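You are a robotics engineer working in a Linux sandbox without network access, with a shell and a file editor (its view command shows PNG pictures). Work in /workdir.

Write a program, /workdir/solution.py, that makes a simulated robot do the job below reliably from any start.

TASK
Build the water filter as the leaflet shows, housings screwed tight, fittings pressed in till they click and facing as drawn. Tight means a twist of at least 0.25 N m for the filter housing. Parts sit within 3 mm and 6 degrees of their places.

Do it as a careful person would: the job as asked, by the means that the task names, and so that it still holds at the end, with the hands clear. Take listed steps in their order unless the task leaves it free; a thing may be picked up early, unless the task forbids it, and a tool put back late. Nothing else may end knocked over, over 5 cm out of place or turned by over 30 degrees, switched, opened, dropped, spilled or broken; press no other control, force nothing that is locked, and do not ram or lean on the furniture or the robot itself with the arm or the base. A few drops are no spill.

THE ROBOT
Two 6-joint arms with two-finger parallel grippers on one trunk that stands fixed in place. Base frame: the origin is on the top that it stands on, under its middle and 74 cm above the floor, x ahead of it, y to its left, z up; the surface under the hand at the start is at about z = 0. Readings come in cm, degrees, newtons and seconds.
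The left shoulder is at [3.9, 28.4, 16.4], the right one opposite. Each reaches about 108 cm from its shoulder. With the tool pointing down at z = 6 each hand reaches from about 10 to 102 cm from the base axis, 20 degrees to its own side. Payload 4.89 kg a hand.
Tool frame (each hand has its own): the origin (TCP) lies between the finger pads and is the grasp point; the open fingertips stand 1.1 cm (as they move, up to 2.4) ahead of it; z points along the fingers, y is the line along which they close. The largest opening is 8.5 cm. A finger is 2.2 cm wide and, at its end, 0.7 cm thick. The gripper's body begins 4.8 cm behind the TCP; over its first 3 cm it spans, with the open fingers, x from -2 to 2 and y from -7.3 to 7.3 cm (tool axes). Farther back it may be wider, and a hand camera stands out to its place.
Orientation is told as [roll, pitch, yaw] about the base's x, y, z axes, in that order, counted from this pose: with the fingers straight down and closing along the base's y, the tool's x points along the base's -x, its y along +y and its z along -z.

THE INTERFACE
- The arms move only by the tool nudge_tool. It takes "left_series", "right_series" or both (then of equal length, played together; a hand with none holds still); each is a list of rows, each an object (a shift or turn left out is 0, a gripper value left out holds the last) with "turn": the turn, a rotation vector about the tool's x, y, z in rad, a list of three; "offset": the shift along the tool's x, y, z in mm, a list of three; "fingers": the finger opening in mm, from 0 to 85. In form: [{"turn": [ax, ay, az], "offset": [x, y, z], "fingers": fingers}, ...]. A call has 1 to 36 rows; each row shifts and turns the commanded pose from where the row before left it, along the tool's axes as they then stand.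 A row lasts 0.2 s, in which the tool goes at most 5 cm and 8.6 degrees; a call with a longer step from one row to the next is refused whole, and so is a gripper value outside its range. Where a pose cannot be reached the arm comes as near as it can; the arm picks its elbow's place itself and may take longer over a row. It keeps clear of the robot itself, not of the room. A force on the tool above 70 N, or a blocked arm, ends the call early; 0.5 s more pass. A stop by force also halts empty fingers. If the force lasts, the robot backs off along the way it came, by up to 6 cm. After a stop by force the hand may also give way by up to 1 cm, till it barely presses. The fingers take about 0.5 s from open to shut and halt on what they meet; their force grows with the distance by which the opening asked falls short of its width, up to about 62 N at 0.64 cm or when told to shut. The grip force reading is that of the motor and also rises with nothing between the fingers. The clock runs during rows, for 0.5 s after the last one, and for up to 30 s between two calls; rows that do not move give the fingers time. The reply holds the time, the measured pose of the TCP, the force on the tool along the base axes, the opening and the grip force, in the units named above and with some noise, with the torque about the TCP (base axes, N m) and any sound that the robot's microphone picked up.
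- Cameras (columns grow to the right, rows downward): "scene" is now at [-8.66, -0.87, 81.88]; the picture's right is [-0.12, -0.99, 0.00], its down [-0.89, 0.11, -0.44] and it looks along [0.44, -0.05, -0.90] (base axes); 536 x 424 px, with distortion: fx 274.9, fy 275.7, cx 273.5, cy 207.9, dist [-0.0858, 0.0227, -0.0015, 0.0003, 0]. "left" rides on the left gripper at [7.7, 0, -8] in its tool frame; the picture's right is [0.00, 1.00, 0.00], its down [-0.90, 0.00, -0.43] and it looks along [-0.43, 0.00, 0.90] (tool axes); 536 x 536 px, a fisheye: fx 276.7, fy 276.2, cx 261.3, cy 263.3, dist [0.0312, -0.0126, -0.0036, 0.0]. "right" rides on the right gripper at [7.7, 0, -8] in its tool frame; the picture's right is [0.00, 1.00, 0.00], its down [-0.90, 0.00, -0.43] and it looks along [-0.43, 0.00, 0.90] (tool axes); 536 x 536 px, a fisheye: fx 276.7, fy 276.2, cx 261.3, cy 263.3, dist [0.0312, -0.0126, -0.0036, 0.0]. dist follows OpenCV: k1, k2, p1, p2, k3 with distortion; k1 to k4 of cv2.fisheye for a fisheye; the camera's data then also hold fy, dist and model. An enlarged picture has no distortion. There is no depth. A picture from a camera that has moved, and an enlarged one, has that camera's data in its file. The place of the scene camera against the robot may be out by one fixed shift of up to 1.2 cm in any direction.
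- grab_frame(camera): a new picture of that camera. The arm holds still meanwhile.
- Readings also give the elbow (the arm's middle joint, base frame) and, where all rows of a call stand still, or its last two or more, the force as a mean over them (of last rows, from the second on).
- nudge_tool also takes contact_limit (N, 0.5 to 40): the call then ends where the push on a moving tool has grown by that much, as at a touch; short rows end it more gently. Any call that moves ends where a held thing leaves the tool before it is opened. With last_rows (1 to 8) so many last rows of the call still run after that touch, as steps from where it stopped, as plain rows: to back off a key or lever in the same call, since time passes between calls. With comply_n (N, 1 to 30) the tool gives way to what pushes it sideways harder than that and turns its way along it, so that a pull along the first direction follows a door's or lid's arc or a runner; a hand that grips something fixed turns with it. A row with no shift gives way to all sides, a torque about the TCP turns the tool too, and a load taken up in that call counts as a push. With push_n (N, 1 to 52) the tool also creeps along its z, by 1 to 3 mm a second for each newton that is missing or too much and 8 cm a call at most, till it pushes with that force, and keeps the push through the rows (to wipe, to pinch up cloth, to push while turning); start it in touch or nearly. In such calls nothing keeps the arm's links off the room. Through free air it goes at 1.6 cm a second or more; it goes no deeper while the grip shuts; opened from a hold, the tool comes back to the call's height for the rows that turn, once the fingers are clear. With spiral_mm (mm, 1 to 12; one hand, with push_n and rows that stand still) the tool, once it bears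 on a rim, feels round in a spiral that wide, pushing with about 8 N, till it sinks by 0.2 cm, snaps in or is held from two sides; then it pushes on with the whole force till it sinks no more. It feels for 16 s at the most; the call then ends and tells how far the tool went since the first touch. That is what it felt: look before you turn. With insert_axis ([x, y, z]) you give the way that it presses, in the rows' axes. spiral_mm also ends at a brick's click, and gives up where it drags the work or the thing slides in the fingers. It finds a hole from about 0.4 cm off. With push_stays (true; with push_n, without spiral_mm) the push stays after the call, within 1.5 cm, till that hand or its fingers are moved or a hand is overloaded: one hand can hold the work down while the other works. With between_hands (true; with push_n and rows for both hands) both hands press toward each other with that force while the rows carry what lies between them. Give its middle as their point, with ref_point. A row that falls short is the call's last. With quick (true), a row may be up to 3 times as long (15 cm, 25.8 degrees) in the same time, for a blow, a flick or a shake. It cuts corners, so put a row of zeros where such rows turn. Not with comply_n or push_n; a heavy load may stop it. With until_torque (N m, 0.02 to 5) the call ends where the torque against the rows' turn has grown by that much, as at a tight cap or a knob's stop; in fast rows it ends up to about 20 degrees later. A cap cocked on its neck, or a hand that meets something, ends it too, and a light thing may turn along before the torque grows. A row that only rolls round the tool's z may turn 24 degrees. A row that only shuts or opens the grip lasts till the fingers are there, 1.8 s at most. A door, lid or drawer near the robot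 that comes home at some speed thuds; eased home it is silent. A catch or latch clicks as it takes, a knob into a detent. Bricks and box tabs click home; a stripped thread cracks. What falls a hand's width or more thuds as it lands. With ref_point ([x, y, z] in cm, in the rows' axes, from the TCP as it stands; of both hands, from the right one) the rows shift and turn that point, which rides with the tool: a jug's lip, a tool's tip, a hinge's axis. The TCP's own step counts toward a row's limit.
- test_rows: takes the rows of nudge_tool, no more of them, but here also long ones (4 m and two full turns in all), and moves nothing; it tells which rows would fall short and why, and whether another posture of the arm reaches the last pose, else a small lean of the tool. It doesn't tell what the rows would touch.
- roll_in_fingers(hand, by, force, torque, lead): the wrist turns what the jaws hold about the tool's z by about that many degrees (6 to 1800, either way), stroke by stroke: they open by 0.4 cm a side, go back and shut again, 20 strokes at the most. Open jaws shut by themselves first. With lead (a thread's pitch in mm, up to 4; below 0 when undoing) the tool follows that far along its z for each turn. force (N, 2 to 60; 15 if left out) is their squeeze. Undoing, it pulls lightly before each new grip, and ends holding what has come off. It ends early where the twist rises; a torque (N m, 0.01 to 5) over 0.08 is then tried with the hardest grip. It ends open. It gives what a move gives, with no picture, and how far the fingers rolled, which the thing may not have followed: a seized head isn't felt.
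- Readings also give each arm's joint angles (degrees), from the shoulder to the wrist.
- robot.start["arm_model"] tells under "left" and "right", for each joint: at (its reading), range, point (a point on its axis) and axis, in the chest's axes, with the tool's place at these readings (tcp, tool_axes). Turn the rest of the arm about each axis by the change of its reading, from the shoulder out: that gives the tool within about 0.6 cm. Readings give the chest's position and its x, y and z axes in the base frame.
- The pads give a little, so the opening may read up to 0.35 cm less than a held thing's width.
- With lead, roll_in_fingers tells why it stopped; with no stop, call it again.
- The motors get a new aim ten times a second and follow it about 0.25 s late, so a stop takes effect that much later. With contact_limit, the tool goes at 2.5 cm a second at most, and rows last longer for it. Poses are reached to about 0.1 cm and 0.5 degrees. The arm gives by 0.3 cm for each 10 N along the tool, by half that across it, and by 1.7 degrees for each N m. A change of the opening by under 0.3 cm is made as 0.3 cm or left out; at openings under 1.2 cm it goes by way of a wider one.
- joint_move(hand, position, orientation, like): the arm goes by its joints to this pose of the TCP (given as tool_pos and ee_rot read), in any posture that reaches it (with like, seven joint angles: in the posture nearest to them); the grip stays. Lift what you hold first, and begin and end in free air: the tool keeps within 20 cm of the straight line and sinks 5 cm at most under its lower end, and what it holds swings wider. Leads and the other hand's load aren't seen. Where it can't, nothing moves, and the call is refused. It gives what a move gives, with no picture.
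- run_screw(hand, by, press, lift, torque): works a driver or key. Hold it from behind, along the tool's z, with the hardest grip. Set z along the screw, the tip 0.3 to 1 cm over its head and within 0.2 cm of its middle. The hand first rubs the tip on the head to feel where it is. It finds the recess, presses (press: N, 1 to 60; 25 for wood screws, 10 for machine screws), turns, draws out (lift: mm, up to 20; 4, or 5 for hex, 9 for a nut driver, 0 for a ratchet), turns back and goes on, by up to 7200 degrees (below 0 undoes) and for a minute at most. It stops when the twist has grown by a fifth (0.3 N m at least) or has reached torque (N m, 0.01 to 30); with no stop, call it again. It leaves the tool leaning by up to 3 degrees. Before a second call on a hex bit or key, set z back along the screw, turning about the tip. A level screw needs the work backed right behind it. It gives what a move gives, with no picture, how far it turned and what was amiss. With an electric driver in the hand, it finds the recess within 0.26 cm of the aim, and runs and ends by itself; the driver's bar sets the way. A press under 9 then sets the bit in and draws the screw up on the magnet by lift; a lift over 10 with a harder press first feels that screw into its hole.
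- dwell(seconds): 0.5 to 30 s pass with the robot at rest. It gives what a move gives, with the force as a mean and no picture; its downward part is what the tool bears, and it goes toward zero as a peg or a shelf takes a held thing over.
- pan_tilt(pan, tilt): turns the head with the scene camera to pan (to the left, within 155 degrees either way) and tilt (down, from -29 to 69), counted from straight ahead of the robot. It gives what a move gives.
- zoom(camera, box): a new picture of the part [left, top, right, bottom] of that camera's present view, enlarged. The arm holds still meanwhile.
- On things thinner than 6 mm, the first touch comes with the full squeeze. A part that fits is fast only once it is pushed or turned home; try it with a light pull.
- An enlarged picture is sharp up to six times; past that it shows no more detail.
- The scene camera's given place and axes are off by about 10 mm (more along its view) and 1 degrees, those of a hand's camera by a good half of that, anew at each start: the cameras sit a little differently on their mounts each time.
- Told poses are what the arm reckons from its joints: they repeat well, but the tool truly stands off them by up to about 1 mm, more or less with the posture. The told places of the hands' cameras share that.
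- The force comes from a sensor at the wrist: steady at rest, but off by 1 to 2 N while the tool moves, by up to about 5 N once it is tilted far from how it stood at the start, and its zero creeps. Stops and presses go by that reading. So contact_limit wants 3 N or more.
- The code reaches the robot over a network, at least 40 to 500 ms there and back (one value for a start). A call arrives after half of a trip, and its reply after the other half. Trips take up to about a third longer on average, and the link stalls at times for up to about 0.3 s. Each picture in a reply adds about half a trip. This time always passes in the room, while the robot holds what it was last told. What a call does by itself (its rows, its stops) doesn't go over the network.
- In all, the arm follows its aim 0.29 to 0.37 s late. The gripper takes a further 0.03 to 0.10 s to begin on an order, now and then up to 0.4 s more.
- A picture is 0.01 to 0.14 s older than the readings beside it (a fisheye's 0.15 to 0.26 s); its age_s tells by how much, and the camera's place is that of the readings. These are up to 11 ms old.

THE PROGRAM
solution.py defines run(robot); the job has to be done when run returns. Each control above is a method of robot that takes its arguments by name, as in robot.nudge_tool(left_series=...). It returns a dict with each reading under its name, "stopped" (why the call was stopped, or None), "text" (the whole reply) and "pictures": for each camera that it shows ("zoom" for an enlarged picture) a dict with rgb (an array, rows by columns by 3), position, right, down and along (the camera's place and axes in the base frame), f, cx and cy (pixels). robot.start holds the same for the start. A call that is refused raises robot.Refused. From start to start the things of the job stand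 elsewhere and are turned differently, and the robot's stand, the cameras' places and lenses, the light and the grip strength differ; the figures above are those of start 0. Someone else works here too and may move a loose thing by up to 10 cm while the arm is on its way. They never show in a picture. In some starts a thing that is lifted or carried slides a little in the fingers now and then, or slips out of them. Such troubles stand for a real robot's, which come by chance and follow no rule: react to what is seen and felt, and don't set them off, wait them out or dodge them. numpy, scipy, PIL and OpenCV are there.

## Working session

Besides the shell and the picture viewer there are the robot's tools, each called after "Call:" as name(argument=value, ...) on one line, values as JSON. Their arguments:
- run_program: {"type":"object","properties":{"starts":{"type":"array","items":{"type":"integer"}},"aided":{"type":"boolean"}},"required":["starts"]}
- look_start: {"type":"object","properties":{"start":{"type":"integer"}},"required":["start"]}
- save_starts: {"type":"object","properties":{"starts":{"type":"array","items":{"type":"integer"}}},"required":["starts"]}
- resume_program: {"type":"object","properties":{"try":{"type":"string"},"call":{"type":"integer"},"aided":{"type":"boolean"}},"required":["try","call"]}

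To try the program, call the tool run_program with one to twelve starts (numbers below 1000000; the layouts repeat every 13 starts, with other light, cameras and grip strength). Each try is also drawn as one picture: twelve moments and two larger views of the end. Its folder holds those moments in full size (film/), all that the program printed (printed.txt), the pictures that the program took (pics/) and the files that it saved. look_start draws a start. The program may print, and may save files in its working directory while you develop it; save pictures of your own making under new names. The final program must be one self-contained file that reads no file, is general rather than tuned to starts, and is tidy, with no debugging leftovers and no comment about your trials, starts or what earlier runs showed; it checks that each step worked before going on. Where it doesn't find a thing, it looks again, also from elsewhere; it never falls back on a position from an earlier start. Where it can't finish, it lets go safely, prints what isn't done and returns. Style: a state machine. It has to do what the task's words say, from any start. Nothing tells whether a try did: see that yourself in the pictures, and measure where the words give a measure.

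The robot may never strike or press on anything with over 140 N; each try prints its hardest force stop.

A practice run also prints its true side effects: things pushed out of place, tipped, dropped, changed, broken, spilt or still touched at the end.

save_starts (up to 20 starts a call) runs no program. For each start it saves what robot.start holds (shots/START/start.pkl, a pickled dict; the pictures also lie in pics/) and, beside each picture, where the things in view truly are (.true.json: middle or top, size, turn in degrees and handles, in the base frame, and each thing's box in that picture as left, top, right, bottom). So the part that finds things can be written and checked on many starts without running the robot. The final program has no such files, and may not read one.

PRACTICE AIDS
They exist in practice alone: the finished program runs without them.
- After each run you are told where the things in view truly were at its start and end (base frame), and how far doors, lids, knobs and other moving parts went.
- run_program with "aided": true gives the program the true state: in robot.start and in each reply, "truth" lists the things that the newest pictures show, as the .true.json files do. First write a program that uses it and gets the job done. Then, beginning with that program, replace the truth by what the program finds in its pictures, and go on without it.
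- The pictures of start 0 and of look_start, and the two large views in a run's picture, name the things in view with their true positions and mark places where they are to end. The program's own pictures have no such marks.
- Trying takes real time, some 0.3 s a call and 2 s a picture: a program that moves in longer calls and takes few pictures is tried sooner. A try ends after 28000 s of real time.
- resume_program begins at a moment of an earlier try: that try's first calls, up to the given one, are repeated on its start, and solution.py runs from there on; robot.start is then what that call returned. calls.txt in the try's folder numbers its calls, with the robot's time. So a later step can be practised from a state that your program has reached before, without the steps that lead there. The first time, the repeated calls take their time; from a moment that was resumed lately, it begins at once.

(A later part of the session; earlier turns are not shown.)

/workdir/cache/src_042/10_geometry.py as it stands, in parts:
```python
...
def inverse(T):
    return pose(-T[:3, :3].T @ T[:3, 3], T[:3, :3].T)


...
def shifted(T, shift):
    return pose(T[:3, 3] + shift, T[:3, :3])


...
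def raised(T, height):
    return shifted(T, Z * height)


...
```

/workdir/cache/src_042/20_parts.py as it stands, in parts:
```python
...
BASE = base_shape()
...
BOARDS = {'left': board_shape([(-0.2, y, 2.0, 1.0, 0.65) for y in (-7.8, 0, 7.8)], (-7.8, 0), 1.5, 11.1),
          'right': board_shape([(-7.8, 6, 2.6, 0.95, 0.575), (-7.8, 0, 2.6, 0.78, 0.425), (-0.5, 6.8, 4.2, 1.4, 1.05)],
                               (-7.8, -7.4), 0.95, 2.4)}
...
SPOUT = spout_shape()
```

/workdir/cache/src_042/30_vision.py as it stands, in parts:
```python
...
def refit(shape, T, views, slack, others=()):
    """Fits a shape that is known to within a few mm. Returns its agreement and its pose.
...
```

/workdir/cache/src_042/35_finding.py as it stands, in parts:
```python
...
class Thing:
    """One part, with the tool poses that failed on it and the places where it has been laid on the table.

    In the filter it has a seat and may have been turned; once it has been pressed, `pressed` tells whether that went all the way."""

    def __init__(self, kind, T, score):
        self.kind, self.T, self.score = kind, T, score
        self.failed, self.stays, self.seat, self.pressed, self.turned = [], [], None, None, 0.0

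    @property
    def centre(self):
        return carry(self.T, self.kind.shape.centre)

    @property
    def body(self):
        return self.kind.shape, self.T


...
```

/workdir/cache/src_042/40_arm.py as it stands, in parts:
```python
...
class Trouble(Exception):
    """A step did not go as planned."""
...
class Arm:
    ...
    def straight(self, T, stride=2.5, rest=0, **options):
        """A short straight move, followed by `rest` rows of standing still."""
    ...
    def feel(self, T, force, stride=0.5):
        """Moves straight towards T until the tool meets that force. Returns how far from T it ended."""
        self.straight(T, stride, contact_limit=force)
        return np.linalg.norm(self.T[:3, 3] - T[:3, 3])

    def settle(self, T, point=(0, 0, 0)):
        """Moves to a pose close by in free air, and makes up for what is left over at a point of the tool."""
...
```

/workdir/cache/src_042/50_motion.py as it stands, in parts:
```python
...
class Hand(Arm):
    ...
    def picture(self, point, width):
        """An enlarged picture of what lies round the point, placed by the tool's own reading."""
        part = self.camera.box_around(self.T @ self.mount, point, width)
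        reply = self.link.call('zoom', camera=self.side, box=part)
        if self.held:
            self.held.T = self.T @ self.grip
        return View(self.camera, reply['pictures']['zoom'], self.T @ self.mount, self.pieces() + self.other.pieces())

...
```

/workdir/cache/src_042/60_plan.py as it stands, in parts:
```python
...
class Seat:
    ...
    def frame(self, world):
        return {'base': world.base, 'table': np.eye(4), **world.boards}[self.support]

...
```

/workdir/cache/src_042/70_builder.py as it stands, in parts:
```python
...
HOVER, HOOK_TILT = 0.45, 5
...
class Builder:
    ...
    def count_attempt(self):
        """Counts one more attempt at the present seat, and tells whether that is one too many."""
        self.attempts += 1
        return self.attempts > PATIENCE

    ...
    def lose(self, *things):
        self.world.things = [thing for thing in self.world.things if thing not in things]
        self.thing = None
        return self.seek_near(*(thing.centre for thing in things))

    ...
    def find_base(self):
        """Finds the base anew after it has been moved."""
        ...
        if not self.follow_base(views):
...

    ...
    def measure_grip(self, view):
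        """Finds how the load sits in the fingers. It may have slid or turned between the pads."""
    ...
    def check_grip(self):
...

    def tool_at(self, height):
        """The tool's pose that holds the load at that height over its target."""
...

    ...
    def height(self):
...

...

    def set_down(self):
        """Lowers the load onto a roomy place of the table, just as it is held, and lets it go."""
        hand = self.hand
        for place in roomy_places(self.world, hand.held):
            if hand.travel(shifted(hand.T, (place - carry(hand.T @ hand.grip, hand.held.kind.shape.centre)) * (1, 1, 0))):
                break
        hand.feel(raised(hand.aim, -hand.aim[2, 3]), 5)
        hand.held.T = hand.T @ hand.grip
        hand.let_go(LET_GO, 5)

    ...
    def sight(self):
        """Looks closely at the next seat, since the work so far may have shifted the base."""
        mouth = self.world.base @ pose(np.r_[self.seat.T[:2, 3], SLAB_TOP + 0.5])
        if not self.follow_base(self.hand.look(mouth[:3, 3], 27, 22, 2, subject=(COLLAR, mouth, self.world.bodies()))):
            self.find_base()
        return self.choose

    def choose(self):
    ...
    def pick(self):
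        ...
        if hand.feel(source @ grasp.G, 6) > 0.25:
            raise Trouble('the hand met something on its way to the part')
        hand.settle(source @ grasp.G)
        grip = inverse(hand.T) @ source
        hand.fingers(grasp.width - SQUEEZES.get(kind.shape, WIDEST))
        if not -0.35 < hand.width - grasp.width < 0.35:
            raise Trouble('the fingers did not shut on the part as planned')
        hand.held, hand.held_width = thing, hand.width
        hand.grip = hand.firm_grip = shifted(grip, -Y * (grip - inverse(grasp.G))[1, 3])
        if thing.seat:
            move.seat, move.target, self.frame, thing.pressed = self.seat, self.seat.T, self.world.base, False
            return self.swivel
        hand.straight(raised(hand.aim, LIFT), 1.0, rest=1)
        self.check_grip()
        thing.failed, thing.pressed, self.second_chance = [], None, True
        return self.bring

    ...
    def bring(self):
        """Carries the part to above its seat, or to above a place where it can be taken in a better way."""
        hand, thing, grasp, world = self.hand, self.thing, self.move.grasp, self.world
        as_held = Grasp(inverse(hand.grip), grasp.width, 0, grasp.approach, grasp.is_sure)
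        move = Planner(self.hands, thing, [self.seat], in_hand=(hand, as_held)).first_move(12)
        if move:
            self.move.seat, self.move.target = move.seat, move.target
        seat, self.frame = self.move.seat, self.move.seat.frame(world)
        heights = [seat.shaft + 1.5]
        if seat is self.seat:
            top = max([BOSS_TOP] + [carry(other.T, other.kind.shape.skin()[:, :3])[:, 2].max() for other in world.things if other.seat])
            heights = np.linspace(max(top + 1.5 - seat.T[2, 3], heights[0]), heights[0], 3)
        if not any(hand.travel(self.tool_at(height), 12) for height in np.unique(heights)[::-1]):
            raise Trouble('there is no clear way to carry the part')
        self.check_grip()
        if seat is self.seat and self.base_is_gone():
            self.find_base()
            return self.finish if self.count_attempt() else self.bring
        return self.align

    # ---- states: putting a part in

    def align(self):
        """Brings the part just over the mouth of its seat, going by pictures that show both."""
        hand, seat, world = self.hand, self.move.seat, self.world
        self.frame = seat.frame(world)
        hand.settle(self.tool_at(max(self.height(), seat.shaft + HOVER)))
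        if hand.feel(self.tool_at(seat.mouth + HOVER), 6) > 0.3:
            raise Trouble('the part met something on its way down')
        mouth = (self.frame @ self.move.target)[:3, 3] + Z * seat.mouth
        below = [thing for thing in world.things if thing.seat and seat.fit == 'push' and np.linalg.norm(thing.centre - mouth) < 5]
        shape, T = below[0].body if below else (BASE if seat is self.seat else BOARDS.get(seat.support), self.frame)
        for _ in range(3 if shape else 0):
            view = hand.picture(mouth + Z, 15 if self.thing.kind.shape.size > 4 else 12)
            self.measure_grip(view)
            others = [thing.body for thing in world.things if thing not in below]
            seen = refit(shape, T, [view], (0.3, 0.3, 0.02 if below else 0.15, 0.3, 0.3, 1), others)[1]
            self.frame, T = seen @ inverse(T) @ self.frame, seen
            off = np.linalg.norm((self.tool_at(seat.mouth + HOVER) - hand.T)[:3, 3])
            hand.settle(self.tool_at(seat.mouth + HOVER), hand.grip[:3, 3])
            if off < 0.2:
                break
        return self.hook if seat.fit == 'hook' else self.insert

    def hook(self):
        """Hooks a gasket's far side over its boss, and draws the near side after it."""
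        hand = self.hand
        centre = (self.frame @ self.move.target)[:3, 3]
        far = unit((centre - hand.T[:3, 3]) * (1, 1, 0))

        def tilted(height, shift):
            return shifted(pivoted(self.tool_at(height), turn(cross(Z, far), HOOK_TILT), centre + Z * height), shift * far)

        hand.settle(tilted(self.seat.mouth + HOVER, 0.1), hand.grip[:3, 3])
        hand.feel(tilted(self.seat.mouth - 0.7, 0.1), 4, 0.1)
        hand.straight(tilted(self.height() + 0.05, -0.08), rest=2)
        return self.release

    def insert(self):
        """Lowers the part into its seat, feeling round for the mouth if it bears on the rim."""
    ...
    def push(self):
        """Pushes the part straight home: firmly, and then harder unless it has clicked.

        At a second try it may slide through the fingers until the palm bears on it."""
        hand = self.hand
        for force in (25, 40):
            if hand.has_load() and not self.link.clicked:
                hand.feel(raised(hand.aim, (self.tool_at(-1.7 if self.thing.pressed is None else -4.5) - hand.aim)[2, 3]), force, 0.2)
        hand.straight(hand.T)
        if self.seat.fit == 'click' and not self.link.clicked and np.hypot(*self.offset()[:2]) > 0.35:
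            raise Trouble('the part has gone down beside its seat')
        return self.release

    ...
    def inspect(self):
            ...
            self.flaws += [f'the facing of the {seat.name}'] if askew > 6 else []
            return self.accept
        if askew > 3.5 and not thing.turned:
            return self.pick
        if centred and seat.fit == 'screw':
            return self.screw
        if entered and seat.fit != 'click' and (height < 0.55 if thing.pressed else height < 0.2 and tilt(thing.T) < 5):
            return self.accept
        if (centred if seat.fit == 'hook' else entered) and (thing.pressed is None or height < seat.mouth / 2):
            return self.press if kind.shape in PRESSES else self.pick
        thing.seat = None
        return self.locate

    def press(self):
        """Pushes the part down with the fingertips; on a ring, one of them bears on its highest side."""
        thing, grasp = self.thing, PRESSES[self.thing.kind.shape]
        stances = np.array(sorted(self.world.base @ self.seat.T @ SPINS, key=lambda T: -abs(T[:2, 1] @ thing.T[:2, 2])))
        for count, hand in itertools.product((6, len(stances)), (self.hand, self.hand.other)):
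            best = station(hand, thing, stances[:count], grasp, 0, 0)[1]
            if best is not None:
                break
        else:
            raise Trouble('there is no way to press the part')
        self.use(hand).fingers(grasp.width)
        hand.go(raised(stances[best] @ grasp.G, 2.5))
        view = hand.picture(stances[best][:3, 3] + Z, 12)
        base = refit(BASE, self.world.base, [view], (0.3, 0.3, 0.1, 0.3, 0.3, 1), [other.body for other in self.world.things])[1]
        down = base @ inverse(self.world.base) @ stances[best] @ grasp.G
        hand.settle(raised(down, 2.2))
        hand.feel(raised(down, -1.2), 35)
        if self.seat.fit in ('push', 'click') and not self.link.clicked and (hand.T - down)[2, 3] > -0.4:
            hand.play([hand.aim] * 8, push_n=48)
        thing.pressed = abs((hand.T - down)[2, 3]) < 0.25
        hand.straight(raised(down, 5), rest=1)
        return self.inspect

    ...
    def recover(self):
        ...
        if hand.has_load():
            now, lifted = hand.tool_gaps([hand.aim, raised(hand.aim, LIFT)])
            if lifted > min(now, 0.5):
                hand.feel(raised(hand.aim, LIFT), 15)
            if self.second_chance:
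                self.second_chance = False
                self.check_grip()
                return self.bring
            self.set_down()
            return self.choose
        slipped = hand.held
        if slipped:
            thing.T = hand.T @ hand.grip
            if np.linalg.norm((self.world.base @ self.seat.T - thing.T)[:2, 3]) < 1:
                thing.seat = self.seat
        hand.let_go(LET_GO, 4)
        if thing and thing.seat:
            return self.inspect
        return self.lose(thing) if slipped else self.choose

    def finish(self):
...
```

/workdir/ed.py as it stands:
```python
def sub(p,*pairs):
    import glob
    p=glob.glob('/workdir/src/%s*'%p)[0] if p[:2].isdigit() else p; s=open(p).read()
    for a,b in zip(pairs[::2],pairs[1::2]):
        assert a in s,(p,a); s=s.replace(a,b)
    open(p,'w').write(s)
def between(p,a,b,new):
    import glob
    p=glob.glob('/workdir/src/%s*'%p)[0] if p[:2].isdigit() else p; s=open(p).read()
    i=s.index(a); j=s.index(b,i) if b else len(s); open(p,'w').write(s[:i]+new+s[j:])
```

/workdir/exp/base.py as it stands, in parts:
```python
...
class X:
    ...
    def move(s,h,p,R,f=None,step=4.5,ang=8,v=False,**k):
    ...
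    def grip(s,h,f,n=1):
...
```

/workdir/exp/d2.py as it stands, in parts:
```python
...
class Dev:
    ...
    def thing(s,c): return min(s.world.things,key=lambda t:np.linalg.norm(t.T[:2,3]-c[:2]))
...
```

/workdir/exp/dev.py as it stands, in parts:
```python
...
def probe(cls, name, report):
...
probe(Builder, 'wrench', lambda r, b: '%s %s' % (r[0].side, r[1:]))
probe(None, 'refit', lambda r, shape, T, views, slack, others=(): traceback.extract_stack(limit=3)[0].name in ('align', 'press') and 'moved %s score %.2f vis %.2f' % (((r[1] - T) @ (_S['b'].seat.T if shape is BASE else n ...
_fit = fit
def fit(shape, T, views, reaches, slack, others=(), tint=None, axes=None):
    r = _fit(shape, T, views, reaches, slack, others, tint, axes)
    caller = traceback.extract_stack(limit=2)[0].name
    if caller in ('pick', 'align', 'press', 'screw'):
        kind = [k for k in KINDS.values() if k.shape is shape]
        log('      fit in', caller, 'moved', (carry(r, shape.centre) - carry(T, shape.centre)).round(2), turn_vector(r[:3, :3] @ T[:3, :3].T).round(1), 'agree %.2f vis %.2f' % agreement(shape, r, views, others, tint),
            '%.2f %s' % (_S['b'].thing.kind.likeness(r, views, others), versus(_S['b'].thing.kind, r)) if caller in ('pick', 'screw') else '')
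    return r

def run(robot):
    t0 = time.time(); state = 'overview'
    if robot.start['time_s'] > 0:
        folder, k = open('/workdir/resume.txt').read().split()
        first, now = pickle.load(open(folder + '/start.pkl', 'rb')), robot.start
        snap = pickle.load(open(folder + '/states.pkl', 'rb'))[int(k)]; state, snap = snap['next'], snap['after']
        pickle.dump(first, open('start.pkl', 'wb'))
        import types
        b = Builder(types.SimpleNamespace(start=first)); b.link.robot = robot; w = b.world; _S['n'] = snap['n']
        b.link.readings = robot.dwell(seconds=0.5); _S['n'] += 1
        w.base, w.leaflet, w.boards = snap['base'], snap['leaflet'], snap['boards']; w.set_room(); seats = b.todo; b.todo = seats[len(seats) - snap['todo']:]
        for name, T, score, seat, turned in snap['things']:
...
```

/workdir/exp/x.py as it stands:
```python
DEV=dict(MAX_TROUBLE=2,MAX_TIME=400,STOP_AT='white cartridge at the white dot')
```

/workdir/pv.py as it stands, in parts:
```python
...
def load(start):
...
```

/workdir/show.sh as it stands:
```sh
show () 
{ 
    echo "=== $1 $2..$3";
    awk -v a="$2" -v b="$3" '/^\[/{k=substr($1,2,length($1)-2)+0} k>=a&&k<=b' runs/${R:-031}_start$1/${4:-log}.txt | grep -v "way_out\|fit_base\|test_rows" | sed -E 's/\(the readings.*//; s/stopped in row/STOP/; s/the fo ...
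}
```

```bash
cd /workdir; cat > /tmp/e.py <<'E'
import sys; sys.path.insert(0,'/workdir')
from ed import *
sub('35', '''    In the filter it has a seat and may have been turned; once it has been pressed, `pressed` tells whether that went all the way."""''',
 '''    In the filter it has a seat, and may have been turned and given more pushes; `pressed` tells whether the last went all the way."""''',
 '''        self.failed, self.stays, self.seat, self.pressed, self.turned = [], [], None, None, 0.0''',
 '''        self.failed, self.stays, self.seat, self.turned, self.pushes, self.pressed = [], [], None, 0.0, 0, False''')
sub('70', '''            move.seat, move.target, self.frame, thing.pressed = self.seat, self.seat.T, self.world.base, False
''', '''            move.seat, move.target, self.frame, thing.pushes = self.seat, self.seat.T, self.world.base, thing.pushes + 1
''',
 "thing.failed, thing.pressed, self.second_chance = [], None, True", "thing.failed, thing.pushes, thing.pressed, self.second_chance = [], 0, False, True",
 "self.tool_at(-1.7 if self.thing.pressed is None else -4.5)", "self.tool_at(-4.5 if self.thing.pushes else -1.7)",
 '''        if (centred if seat.fit == 'hook' else entered) and (thing.pressed is None or height < seat.mouth / 2):
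''', '''        pushes_allowed = (5 if entered else int(centred)) if seat.fit == 'hook' else int(entered)
        if thing.pushes < pushes_allowed or (entered and height < seat.mouth / 2):
''',
 "        thing.pressed = abs((hand.T - down)[2, 3]) < 0.25\n", "        thing.pushes, thing.pressed = thing.pushes + 1, abs((hand.T - down)[2, 3]) < 0.25\n",
 '''            self.find_base()
        return self.choose
''', '''            self.find_base()
        return self.seek
''',
 '''            self.set_down()
            return self.choose
''', '''            self.set_down()
            return self.sight
''',
 '''        return self.lose(thing) if slipped else self.choose
''', '''        if slipped:
            self.lose(thing)
        return self.sight
''',
 '''            return self.finish if self.count_attempt() else self.bring
        return self.align
''', '''            return self.finish if self.count_attempt() else self.bring
        return self.touch if seat is self.seat and thing.kind.shape is SPOUT else self.align
''')
between('70', '''    def align(self):''', '''    def hook(self):''', '''    def touch(self):
        """Sets the spout on its socket's rim to feel how far it has slid, which the camera can't see from behind it."""
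        hand, mouth, aside = self.hand, self.seat.mouth, 0.9 * self.hand.T[:3, 1]
        hand.settle(shifted(self.tool_at(self.height()), aside))
        hand.feel(shifted(self.tool_at(mouth - 0.6), aside), 4, 0.2)
        slide = self.height() - mouth
        hand.straight(raised(hand.aim, 1.2), rest=1)
        if not -0.4 < slide < 2.5:
            raise Trouble('the part does not find the rim of its seat')
        hand.firm_grip = inverse(hand.T) @ raised(hand.T @ hand.firm_grip, (hand.T @ (hand.grip - hand.firm_grip))[2, 3] - slide)
        self.check_grip()
        return self.align

    def align(self):
        """Brings the part just over the mouth of its seat; over a deep holder it takes aim at the top first."""
        seat = self.move.seat
        self.frame = seat.frame(self.world)
        self.hand.settle(self.tool_at(max(self.height(), seat.shaft + HOVER)))
        if seat is not self.seat and seat.shaft > seat.mouth:
            self.hover(seat.shaft)
        self.hover(seat.mouth)
        return self.hook if seat.fit == 'hook' else self.insert

''')
sub('70', '''    def set_down(self):''', '''    def hover(self, level):
        """Lowers the load to just above that height over its target, and centres it by pictures that show both."""
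        hand, seat, things = self.hand, self.move.seat, self.world.things
        if hand.feel(self.tool_at(level + HOVER), 6) > 0.3:
            raise Trouble('the part met something on its way down')
        mouth = (self.frame @ self.move.target)[:3, 3] + Z * level
        below = [thing for thing in things if thing.seat and seat.fit == 'push' and np.linalg.norm(thing.centre - mouth) < 5]
        shape, T = below[0].body if below else (BASE if seat is self.seat else BOARDS.get(seat.support), self.frame)
        for _ in range(3 if shape else 0):
            view = hand.picture(mouth + Z, 15 if self.thing.kind.shape.size > 4 else 12)
            self.measure_grip(view)
            others = [thing.body for thing in things if thing not in below]
            seen = refit(shape, T, [view], (0.3, 0.3, 0.02 if below else 0.15, 0.3, 0.3, 1), others)[1]
            self.frame, T = seen @ inverse(T) @ self.frame, seen
            off = np.linalg.norm((self.tool_at(level + HOVER) - hand.T)[:3, 3])
            hand.settle(self.tool_at(level + HOVER), hand.grip[:3, 3])
            if off < 0.2:
                break

    def set_down(self):''')
E
python3 /tmp/e.py && sed -i "s/name in ('align', 'press') and/name in ('hover', 'press') and/; s/if caller in ('pick', 'align', 'press', 'screw')/if caller in ('pick', 'hover', 'press', 'screw')/" exp/dev.py && cat >> exp/dev.py <<'E'

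probe(Builder, 'touch', lambda r, b: 'slid %s' % (b.hand.firm_grip - inverse(b.move.grasp.G))[:3, 3].round(2))
E
cat build.sh; python3 - <<'E'
import pickle
for r,ks in (('042_start109',(35,36,38,39,40)),('042_start119',(190,191,204,205))):
    S=pickle.load(open('/workdir/runs/%s/states.pkl'%r,'rb'))
    for k in ks: print(r,k,S[k]['name'],S[k]['after']['n'],S[k]['next'])
E
```

```text
#!/bin/bash
cd /workdir; cat src/*.py "$@" > solution.py; python3 -m py_compile solution.py
042_start109 35 press 211 inspect
042_start109 36 inspect 215 locate
042_start109 38 pick 232 bring
042_start109 39 bring 236 recover
042_start109 40 recover 239 seek
042_start119 190 locate 912 pick
042_start119 191 pick 922 bring
042_start119 204 locate 977 pick
042_start119 205 pick 987 bring
```

```bash
cd /workdir; cat > /tmp/e.py <<'E'
import sys; sys.path.insert(0,'/workdir')
from ed import *
sub('70', '''        slide = self.height() - mouth
        hand.straight''', '''        hand.grip = hand.firm_grip
        slide = self.height() - mouth
        hand.straight''', "raised(hand.T @ hand.firm_grip, (hand.T @ (hand.grip - hand.firm_grip))[2, 3] - slide)", "raised(hand.T @ hand.grip, -slide)")
E
python3 /tmp/e.py; echo "DEV=dict(MAX_TROUBLE=4,STOP_AT='white cartridge at the white dot')" > exp/x.py; ./build.sh exp/dev.py exp/x.py; echo "/workdir/runs/042_start109 35" > resume.txt
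```

```text
(no output)
```

Call:
resume_program(try="042_start109", call=211, aided=true)

```text
start 109: the program ran to its end; ended at 362 s after 17 calls; force stops 0; side effects: none; picture: runs/043_start109/film.png
truly, at the start (base frame, cm): water filter base middle [32.2, -5.8, 2.5], turned -160.0 degrees; red gasket middle [29.1, 34.5, 2.1], turned -85.0 degrees; white filter cartridge middle [45.9, 24.8, 5.3], turned -49.0 degrees; blue cartridge plug middle [36.7, 35.1, 2.4], turned -85.0 degrees; red gasket middle [29.7, 26.7, 2.1], turned -85.0 degrees; black filter cartridge middle [45.5, 16.5, 5.3], turned -109.0 degrees; blue cartridge plug middle [43.5, 36.9, 2.2], turned -84.0 degrees; red gasket middle [30.4, 18.9, 2.1], turned -85.0 degrees; green filter cartridge middle [48.6, 36.6, 5.3], turned 84.0 degrees; blue cartridge plug middle [37.9, 19.5, 2.4], turned -85.0 degrees; spout collar middle [29.8, -42.5, 2.3], turned -93.0 degrees; filter housing middle [46.1, -27.3, 6.0], turned -93.0 degrees; filter housing middle [48.4, -35.3, 3.7], turned 42.0 degrees; filter housing middle [44.2, -45.9, 3.7], turned 92.0 degrees; inlet elbow middle [32.2, -27.7, 1.9], turned 96.0 degrees; pressure gauge middle [32.7, -35.4, 1.9], turned -8.0 degrees
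truly, at the end (base frame, cm): water filter base middle [32.2, -5.8, 2.5], turned -160.0 degrees; red gasket middle [24.2, -8.8, 3.5], turned -79.0 degrees; white filter cartridge middle [45.9, 24.8, 5.3], turned -49.0 degrees; blue cartridge plug middle [36.7, 35.1, 2.4], turned -85.0 degrees; red gasket middle [40.2, -2.9, 3.5], turned -78.0 degrees; black filter cartridge middle [45.5, 16.5, 5.3], turned -109.0 degrees; blue cartridge plug middle [43.5, 36.9, 2.2], turned -84.0 degrees; red gasket middle [32.2, -5.8, 3.5], turned -81.0 degrees; green filter cartridge middle [48.6, 36.6, 5.3], turned 84.0 degrees; blue cartridge plug middle [37.9, 19.5, 2.4], turned -85.0 degrees; spout collar middle [29.8, -42.5, 2.3], turned -93.0 degrees; filter housing middle [46.1, -27.3, 6.0], turned -93.0 degrees; filter housing middle [48.4, -35.3, 3.7], turned 42.0 degrees; filter housing middle [44.2, -45.9, 3.7], turned 92.0 degrees; inlet elbow middle [32.2, -27.7, 1.9], turned 96.0 degrees; pressure gauge middle [32.7, -35.4, 1.9], turned -8.0 degrees
END todo 14 troubles 0 real 21
```

```bash
cd /workdir; echo "DEV=dict(MAX_TROUBLE=5)" > exp/x.py; ./build.sh exp/dev.py exp/x.py; echo "/workdir/runs/042_start119 190" > resume.txt
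```

```text
(no output)
```

Call:
resume_program(try="042_start119", call=912, aided=true)

```text
start 119: the program ran to its end; ended at 1449 s after 37 calls; force stops 0; side effects: none; picture: runs/044_start119/film.png
truly, at the start (base frame, cm): water filter base middle [28.1, -1.3, 2.5], turned -36.0 degrees; red gasket middle [30.5, 35.8, 2.1], turned -91.0 degrees; white filter cartridge middle [49.0, 25.2, 5.3], turned -39.0 degrees; blue cartridge plug middle [43.2, 36.6, 2.2], turned -176.0 degrees; red gasket middle [30.4, 28.0, 2.1], turned -91.0 degrees; black filter cartridge middle [41.7, 17.8, 5.3], turned -170.0 degrees; blue cartridge plug middle [42.7, 25.3, 2.2], turned 14.0 degrees; red gasket middle [30.2, 20.2, 2.1], turned -91.0 degrees; green filter cartridge middle [36.6, 45.3, 1.6], turned -3.0 degrees; blue cartridge plug middle [48.5, 36.4, 2.2], turned -60.0 degrees; spout collar middle [29.2, -43.0, 2.3], turned -90.0 degrees; filter housing middle [47.1, -24.6, 3.7], turned -111.0 degrees; filter housing middle [46.7, -36.3, 3.7], turned 126.0 degrees; filter housing middle [49.2, -44.7, 3.7], turned 6.0 degrees; inlet elbow middle [29.2, -28.4, 3.5], turned -90.0 degrees; pressure gauge middle [30.3, -37.1, 1.9], turned 82.0 degrees
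truly, at the end (base frame, cm): water filter base middle [28.0, -1.3, 2.5], turned -36.0 degrees; red gasket middle [21.2, 3.7, 3.4], turned -99.0 degrees; white filter cartridge middle [21.2, 3.8, 7.5], turned -47.0 degrees; blue cartridge plug middle [21.2, 3.8, 12.1], turned -174.0 degrees; red gasket middle [28.0, -1.4, 3.4], turned -96.0 degrees; black filter cartridge middle [28.0, -1.3, 7.5], turned 176.0 degrees; blue cartridge plug middle [28.0, -1.3, 12.1], turned 6.0 degrees; red gasket middle [34.8, -6.4, 3.4], turned -98.0 degrees; green filter cartridge middle [34.8, -6.4, 7.5], turned -21.0 degrees; blue cartridge plug middle [34.8, -6.4, 12.1], turned -61.0 degrees; spout collar middle [40.7, -8.2, 3.7], turned 9.0 degrees; filter housing middle [34.8, -6.4, 8.7], turned 2.0 degrees; filter housing middle [28.0, -1.3, 8.7], turned 29.0 degrees; filter housing middle [21.1, 3.7, 8.7], turned 5.0 degrees; inlet elbow middle [14.2, 5.8, 5.5], turned -36.0 degrees; pressure gauge middle [17.9, 9.1, 6.4], turned -36.0 degrees
The filter is built.
END todo 0 troubles 0 real 81
```

```bash
cd /workdir; export R=044; source show.sh; show 119 0 30 detail 200 | grep -v zoom
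```

```text
=== 119 0..30
[0] pick #913 t0 real2 spout
      first_move spout n2 1.09 right w1.00 gcost0.00 lean0 open2.6 -> spout lean0 
   #914 nudge r n1  f26.0 -> [42.43, -19.12, 28.38] [-34.5, 8.1, -10.0] w2.55 g0 F[1.6, -1.5, 1.1] M[0.2, 0.11, -0.17]  
   #916 nudge r n22  f -> [36.57, -29.0, 20.65] [0.4, 0.1, -90.4] w2.55 g0 F[0.5, -0.3, 0.1] M[0.03, 0.05, -0.01]  
      fit in pick moved [-0.01  0.11 -0.  ] [0.  0.1 0.7] agree 0.75 vis 0.85 0.75 
   #918 nudge r n2  f -> [36.44, -28.89, 20.65] [-0.1, 0.1, -89.9] w2.55 g0 F[0.6, -0.5, 0.1] M[0.06, 0.07, 0.0]  
   #919 nudge r n11 {'contact_limit': 6} f -> [36.47, -28.91, 15.33] [-0.1, 0.1, -89.9] w2.55 g0 F[0.2, -0.4, 0.0] M[0.04, 0.0, 0.0]  
   #920 nudge r n2  f -> [36.47, -28.89, 15.45] [-0.1, 0.1, -89.9] w2.55 g0 F[0.2, 0.0, -0.3] M[-0.02, 0.01, 0.01]  
   #921 nudge r n1  f0.0 -> [36.47, -28.89, 15.45] [-0.1, 0.1, -89.9] w0.99 g62 F[0.5, -0.2, 0.3] M[0.03, 0.01, -0.01]  
   #922 nudge r n5  f -> [36.43, -28.9, 18.68] [-0.1, 0.1, -89.9] w0.99 g63 F[0.2, 0.1, -1.0] M[0.0, 0.0, -0.02]  
      measure_grip 0.64 d[0.07 0.01 0.01] r[-0.1  0.8 -0.2] w0.99 at [ 36.41 -28.25   4.27] t0.9 y-90  
[1] bring #923 t1408 real17 spout
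      first_move spout n2 1.04 right w1.00 gcost0.00 lean0 open1.0 -> spout lean1 
   #925 nudge r n11  f -> [40.93, -8.45, 29.55] [0.0, -0.4, -36.3] w0.99 g63 F[0.2, 0.2, -1.2] M[-0.03, 0.01, -0.02]  
      measure_grip 0.73 d[-0.01 -0.    0.07] r[-0.   0.1 -0.2] w0.99 at [40.58 -8.19 15.08] t0.3 y-36  
[2] touch #927 t1412 real23 spout
   #928 nudge r n2  f -> [41.59, -7.78, 29.52] [-0.4, -0.7, -36.3] w0.99 g63 F[0.2, -0.3, -0.8] M[0.03, 0.02, -0.01]  
   #929 nudge r n2  f -> [41.47, -7.74, 29.55] [0.3, -0.1, -36.8] w0.99 g63 F[0.3, -0.3, -1.1] M[0.04, 0.03, 0.0]  
   #930 nudge r n2  f -> [41.58, -7.74, 29.51] [0.3, -0.1, -36.8] w0.99 g63 F[0.2, -0.8, -0.7] M[0.12, 0.01, 0.0]  
   #931 nudge r n36 {'contact_limit': 4} f -> [41.62, -7.75, 22.39] [0.3, -0.1, -36.8] w0.99 g62 F[0.5, -0.4, -0.5] M[0.04, 0.05, 0.01]  
   #932 nudge r n20 {'contact_limit': 4} f -> [41.61, -7.72, 20.06] [0.3, -0.1, -36.8] w0.99 g63 F[-0.1, -1.0, 0.5] M[0.12, 0.0, 0.01] STOP 14 (right hand): contact
   #933 nudge r n2  f -> [41.63, -7.74, 21.25] [0.3, -0.1, -36.8] w0.99 g62 F[0.3, -0.2, -1.2] M[0.03, 0.04, -0.02]  
      measure_grip 0.76 d[-0.21  0.02  1.07] r[-0.  -0.8 -0.2] w0.99 at [41.44 -7.47  5.78] t0.9 y-37  
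      touch slid [-0.05 -0.01  1.06] 
[3] align #934 t1428 real43 spout
   #935 nudge r n2  f -> [41.05, -8.52, 21.21] [-0.3, 0.7, -36.7] w0.99 g63 F[0.4, -0.5, -0.9] M[0.08, 0.04, -0.01]  
   #936 nudge r n2 {'contact_limit': 6} f -> [41.03, -8.56, 20.49] [-0.3, 0.7, -36.8] w0.99 g64 F[0.5, 0.2, -0.7] M[-0.03, 0.06, 0.0]  
      measure_grip 0.71 d[-0.23  0.03  1.1 ] r[-0.1 -1.2 -0.1] w0.99 at [40.59 -8.29  5.  ] t0.5 y-37  
      refit moved [ 0.07 -0.06  0.  ] score 0.70 vis 0.10 
   #938 nudge r n2  f -> [41.13, -8.52, 20.56] [-0.3, 0.7, -36.8] w0.99 g63 F[0.2, -0.2, -0.7] M[0.03, 0.01, 0.0]  
[4] insert #938 t1432 real49 spout
   #939 nudge r n11 {'contact_limit': 5} f -> [41.14, -8.5, 19.1] [-0.4, 0.7, -36.7] w0.99 g63 F[-0.2, -0.3, 1.2] M[0.02, 0.03, 0.0] STOP 10 (right hand): contact
[5] push #939 t1434 real54 spout
   #940 nudge r n10 {'contact_limit': 25} f -> [40.99, -8.42, 18.85] [-0.3, 0.7, -36.7] w0.99 g63 F[-2.9, 3.6, 0.8] M[-0.05, -0.03, 0.0] STOP 7 (right hand): contact
      heard snap #940
   #941 nudge r n1  f -> [40.99, -8.42, 18.85] [-0.3, 0.7, -36.7] w0.99 g63 F[-2.9, 3.7, 1.1] M[-0.04, -0.04, 0.01]  
[6] release #941 t1437 real66 spout
   #942 nudge r n1  f16.9 -> [40.89, -8.35, 18.84] [-0.3, 0.4, -36.7] w1.67 g0 F[0.3, -0.2, -0.2] M[0.03, 0.03, 0.0]  
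   #943 nudge r n7  f -> [41.12, -8.54, 24.16] [-0.3, 0.4, -36.7] w1.67 g0 F[0.5, -0.4, -0.3] M[0.05, 0.06, -0.02]  
      release at [40.55 -8.16  3.41] t0.5 y-37 height 0.00 
[7] inspect #943 t1441 real73 spout
   #946 nudge r n12  f -> [54.0, -9.19, 32.03] [-28.3, -6.9, -94.3] w1.67 g0 F[1.0, -1.0, 0.4] M[0.08, 0.06, -0.06]  
      follow_base True 0.77 [27.85 -1.25  0.  ] t0.0 y-36 | true [28.0, -1.3] y-36.0 
      seen 0.82 [40.57 -8.24  3.34] t0.2 y-35 off [-0.04 -0.22 -0.06] yawerr 0.6 
[8] accept #947 t1444 real78 spout
[9] finish #947 t1444 real78 
   #949 nudge r n17  f -> [48.05, -36.03, 46.11] [-0.1, 0.2, -0.1] w1.67 g0 F[0.5, 0.4, 0.0] M[-0.08, 0.05, -0.02]  
END todo 0 troubles 0 t1449 real81
```

```bash
cd /workdir; echo "/workdir/runs/042_start119 204" > resume.txt
```

```text
(no output)
```

Call:
resume_program(try="042_start119", call=977, aided=true)

```text
start 119: the program ran to its end; ended at 1853 s after 242 calls; force stops 0; side effects: filter spout is still touched; picture: runs/045_start119/film.png
truly, at the start (base frame, cm): water filter base middle [28.1, -1.3, 2.5], turned -36.0 degrees; red gasket middle [30.5, 35.8, 2.1], turned -91.0 degrees; white filter cartridge middle [49.0, 25.2, 5.3], turned -39.0 degrees; blue cartridge plug middle [43.2, 36.6, 2.2], turned -176.0 degrees; red gasket middle [30.4, 28.0, 2.1], turned -91.0 degrees; black filter cartridge middle [41.7, 17.8, 5.3], turned -170.0 degrees; blue cartridge plug middle [42.7, 25.3, 2.2], turned 14.0 degrees; red gasket middle [30.2, 20.2, 2.1], turned -91.0 degrees; green filter cartridge middle [36.6, 45.3, 1.6], turned -3.0 degrees; blue cartridge plug middle [48.5, 36.4, 2.2], turned -60.0 degrees; spout collar middle [29.2, -43.0, 2.3],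 turned -90.0 degrees; filter housing middle [47.1, -24.6, 3.7], turned -111.0 degrees; filter housing middle [46.7, -36.3, 3.7], turned 126.0 degrees; filter housing middle [49.2, -44.7, 3.7], turned 6.0 degrees; inlet elbow middle [29.2, -28.4, 3.5], turned -90.0 degrees; pressure gauge middle [30.3, -37.1, 1.9], turned 82.0 degrees
truly, at the end (base frame, cm): water filter base middle [43.5, 2.8, 2.5], turned -32.0 degrees; red gasket middle [36.3, 7.2, 3.5], turned -94.0 degrees; white filter cartridge middle [36.2, 7.3, 7.5], turned -44.0 degrees; blue cartridge plug middle [36.3, 7.3, 12.1], turned -170.0 degrees; red gasket middle [43.5, 2.7, 3.5], turned -91.0 degrees; black filter cartridge middle [43.5, 2.8, 7.5], turned -176.0 degrees; blue cartridge plug middle [43.5, 2.8, 12.1], turned 13.0 degrees; red gasket middle [50.7, -1.7, 3.5], turned -93.0 degrees; green filter cartridge middle [50.7, -1.7, 7.5], turned -16.0 degrees; blue cartridge plug middle [50.7, -1.7, 12.1], turned -56.0 degrees; spout collar middle [56.7, -3.1, 3.7], turned 40.0 degrees; filter housing middle [50.7, -1.7, 8.7], turned 7.0 degrees; filter housing middle [43.5, 2.8, 8.7], turned 33.0 degrees; filter housing middle [36.2, 7.3, 8.7], turned 10.0 degrees; inlet elbow middle [29.1, 8.8, 5.5], turned -32.0 degrees; pressure gauge middle [32.6, 12.3, 6.4], turned -32.0 degrees
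END todo 1 troubles 6 real 659
```

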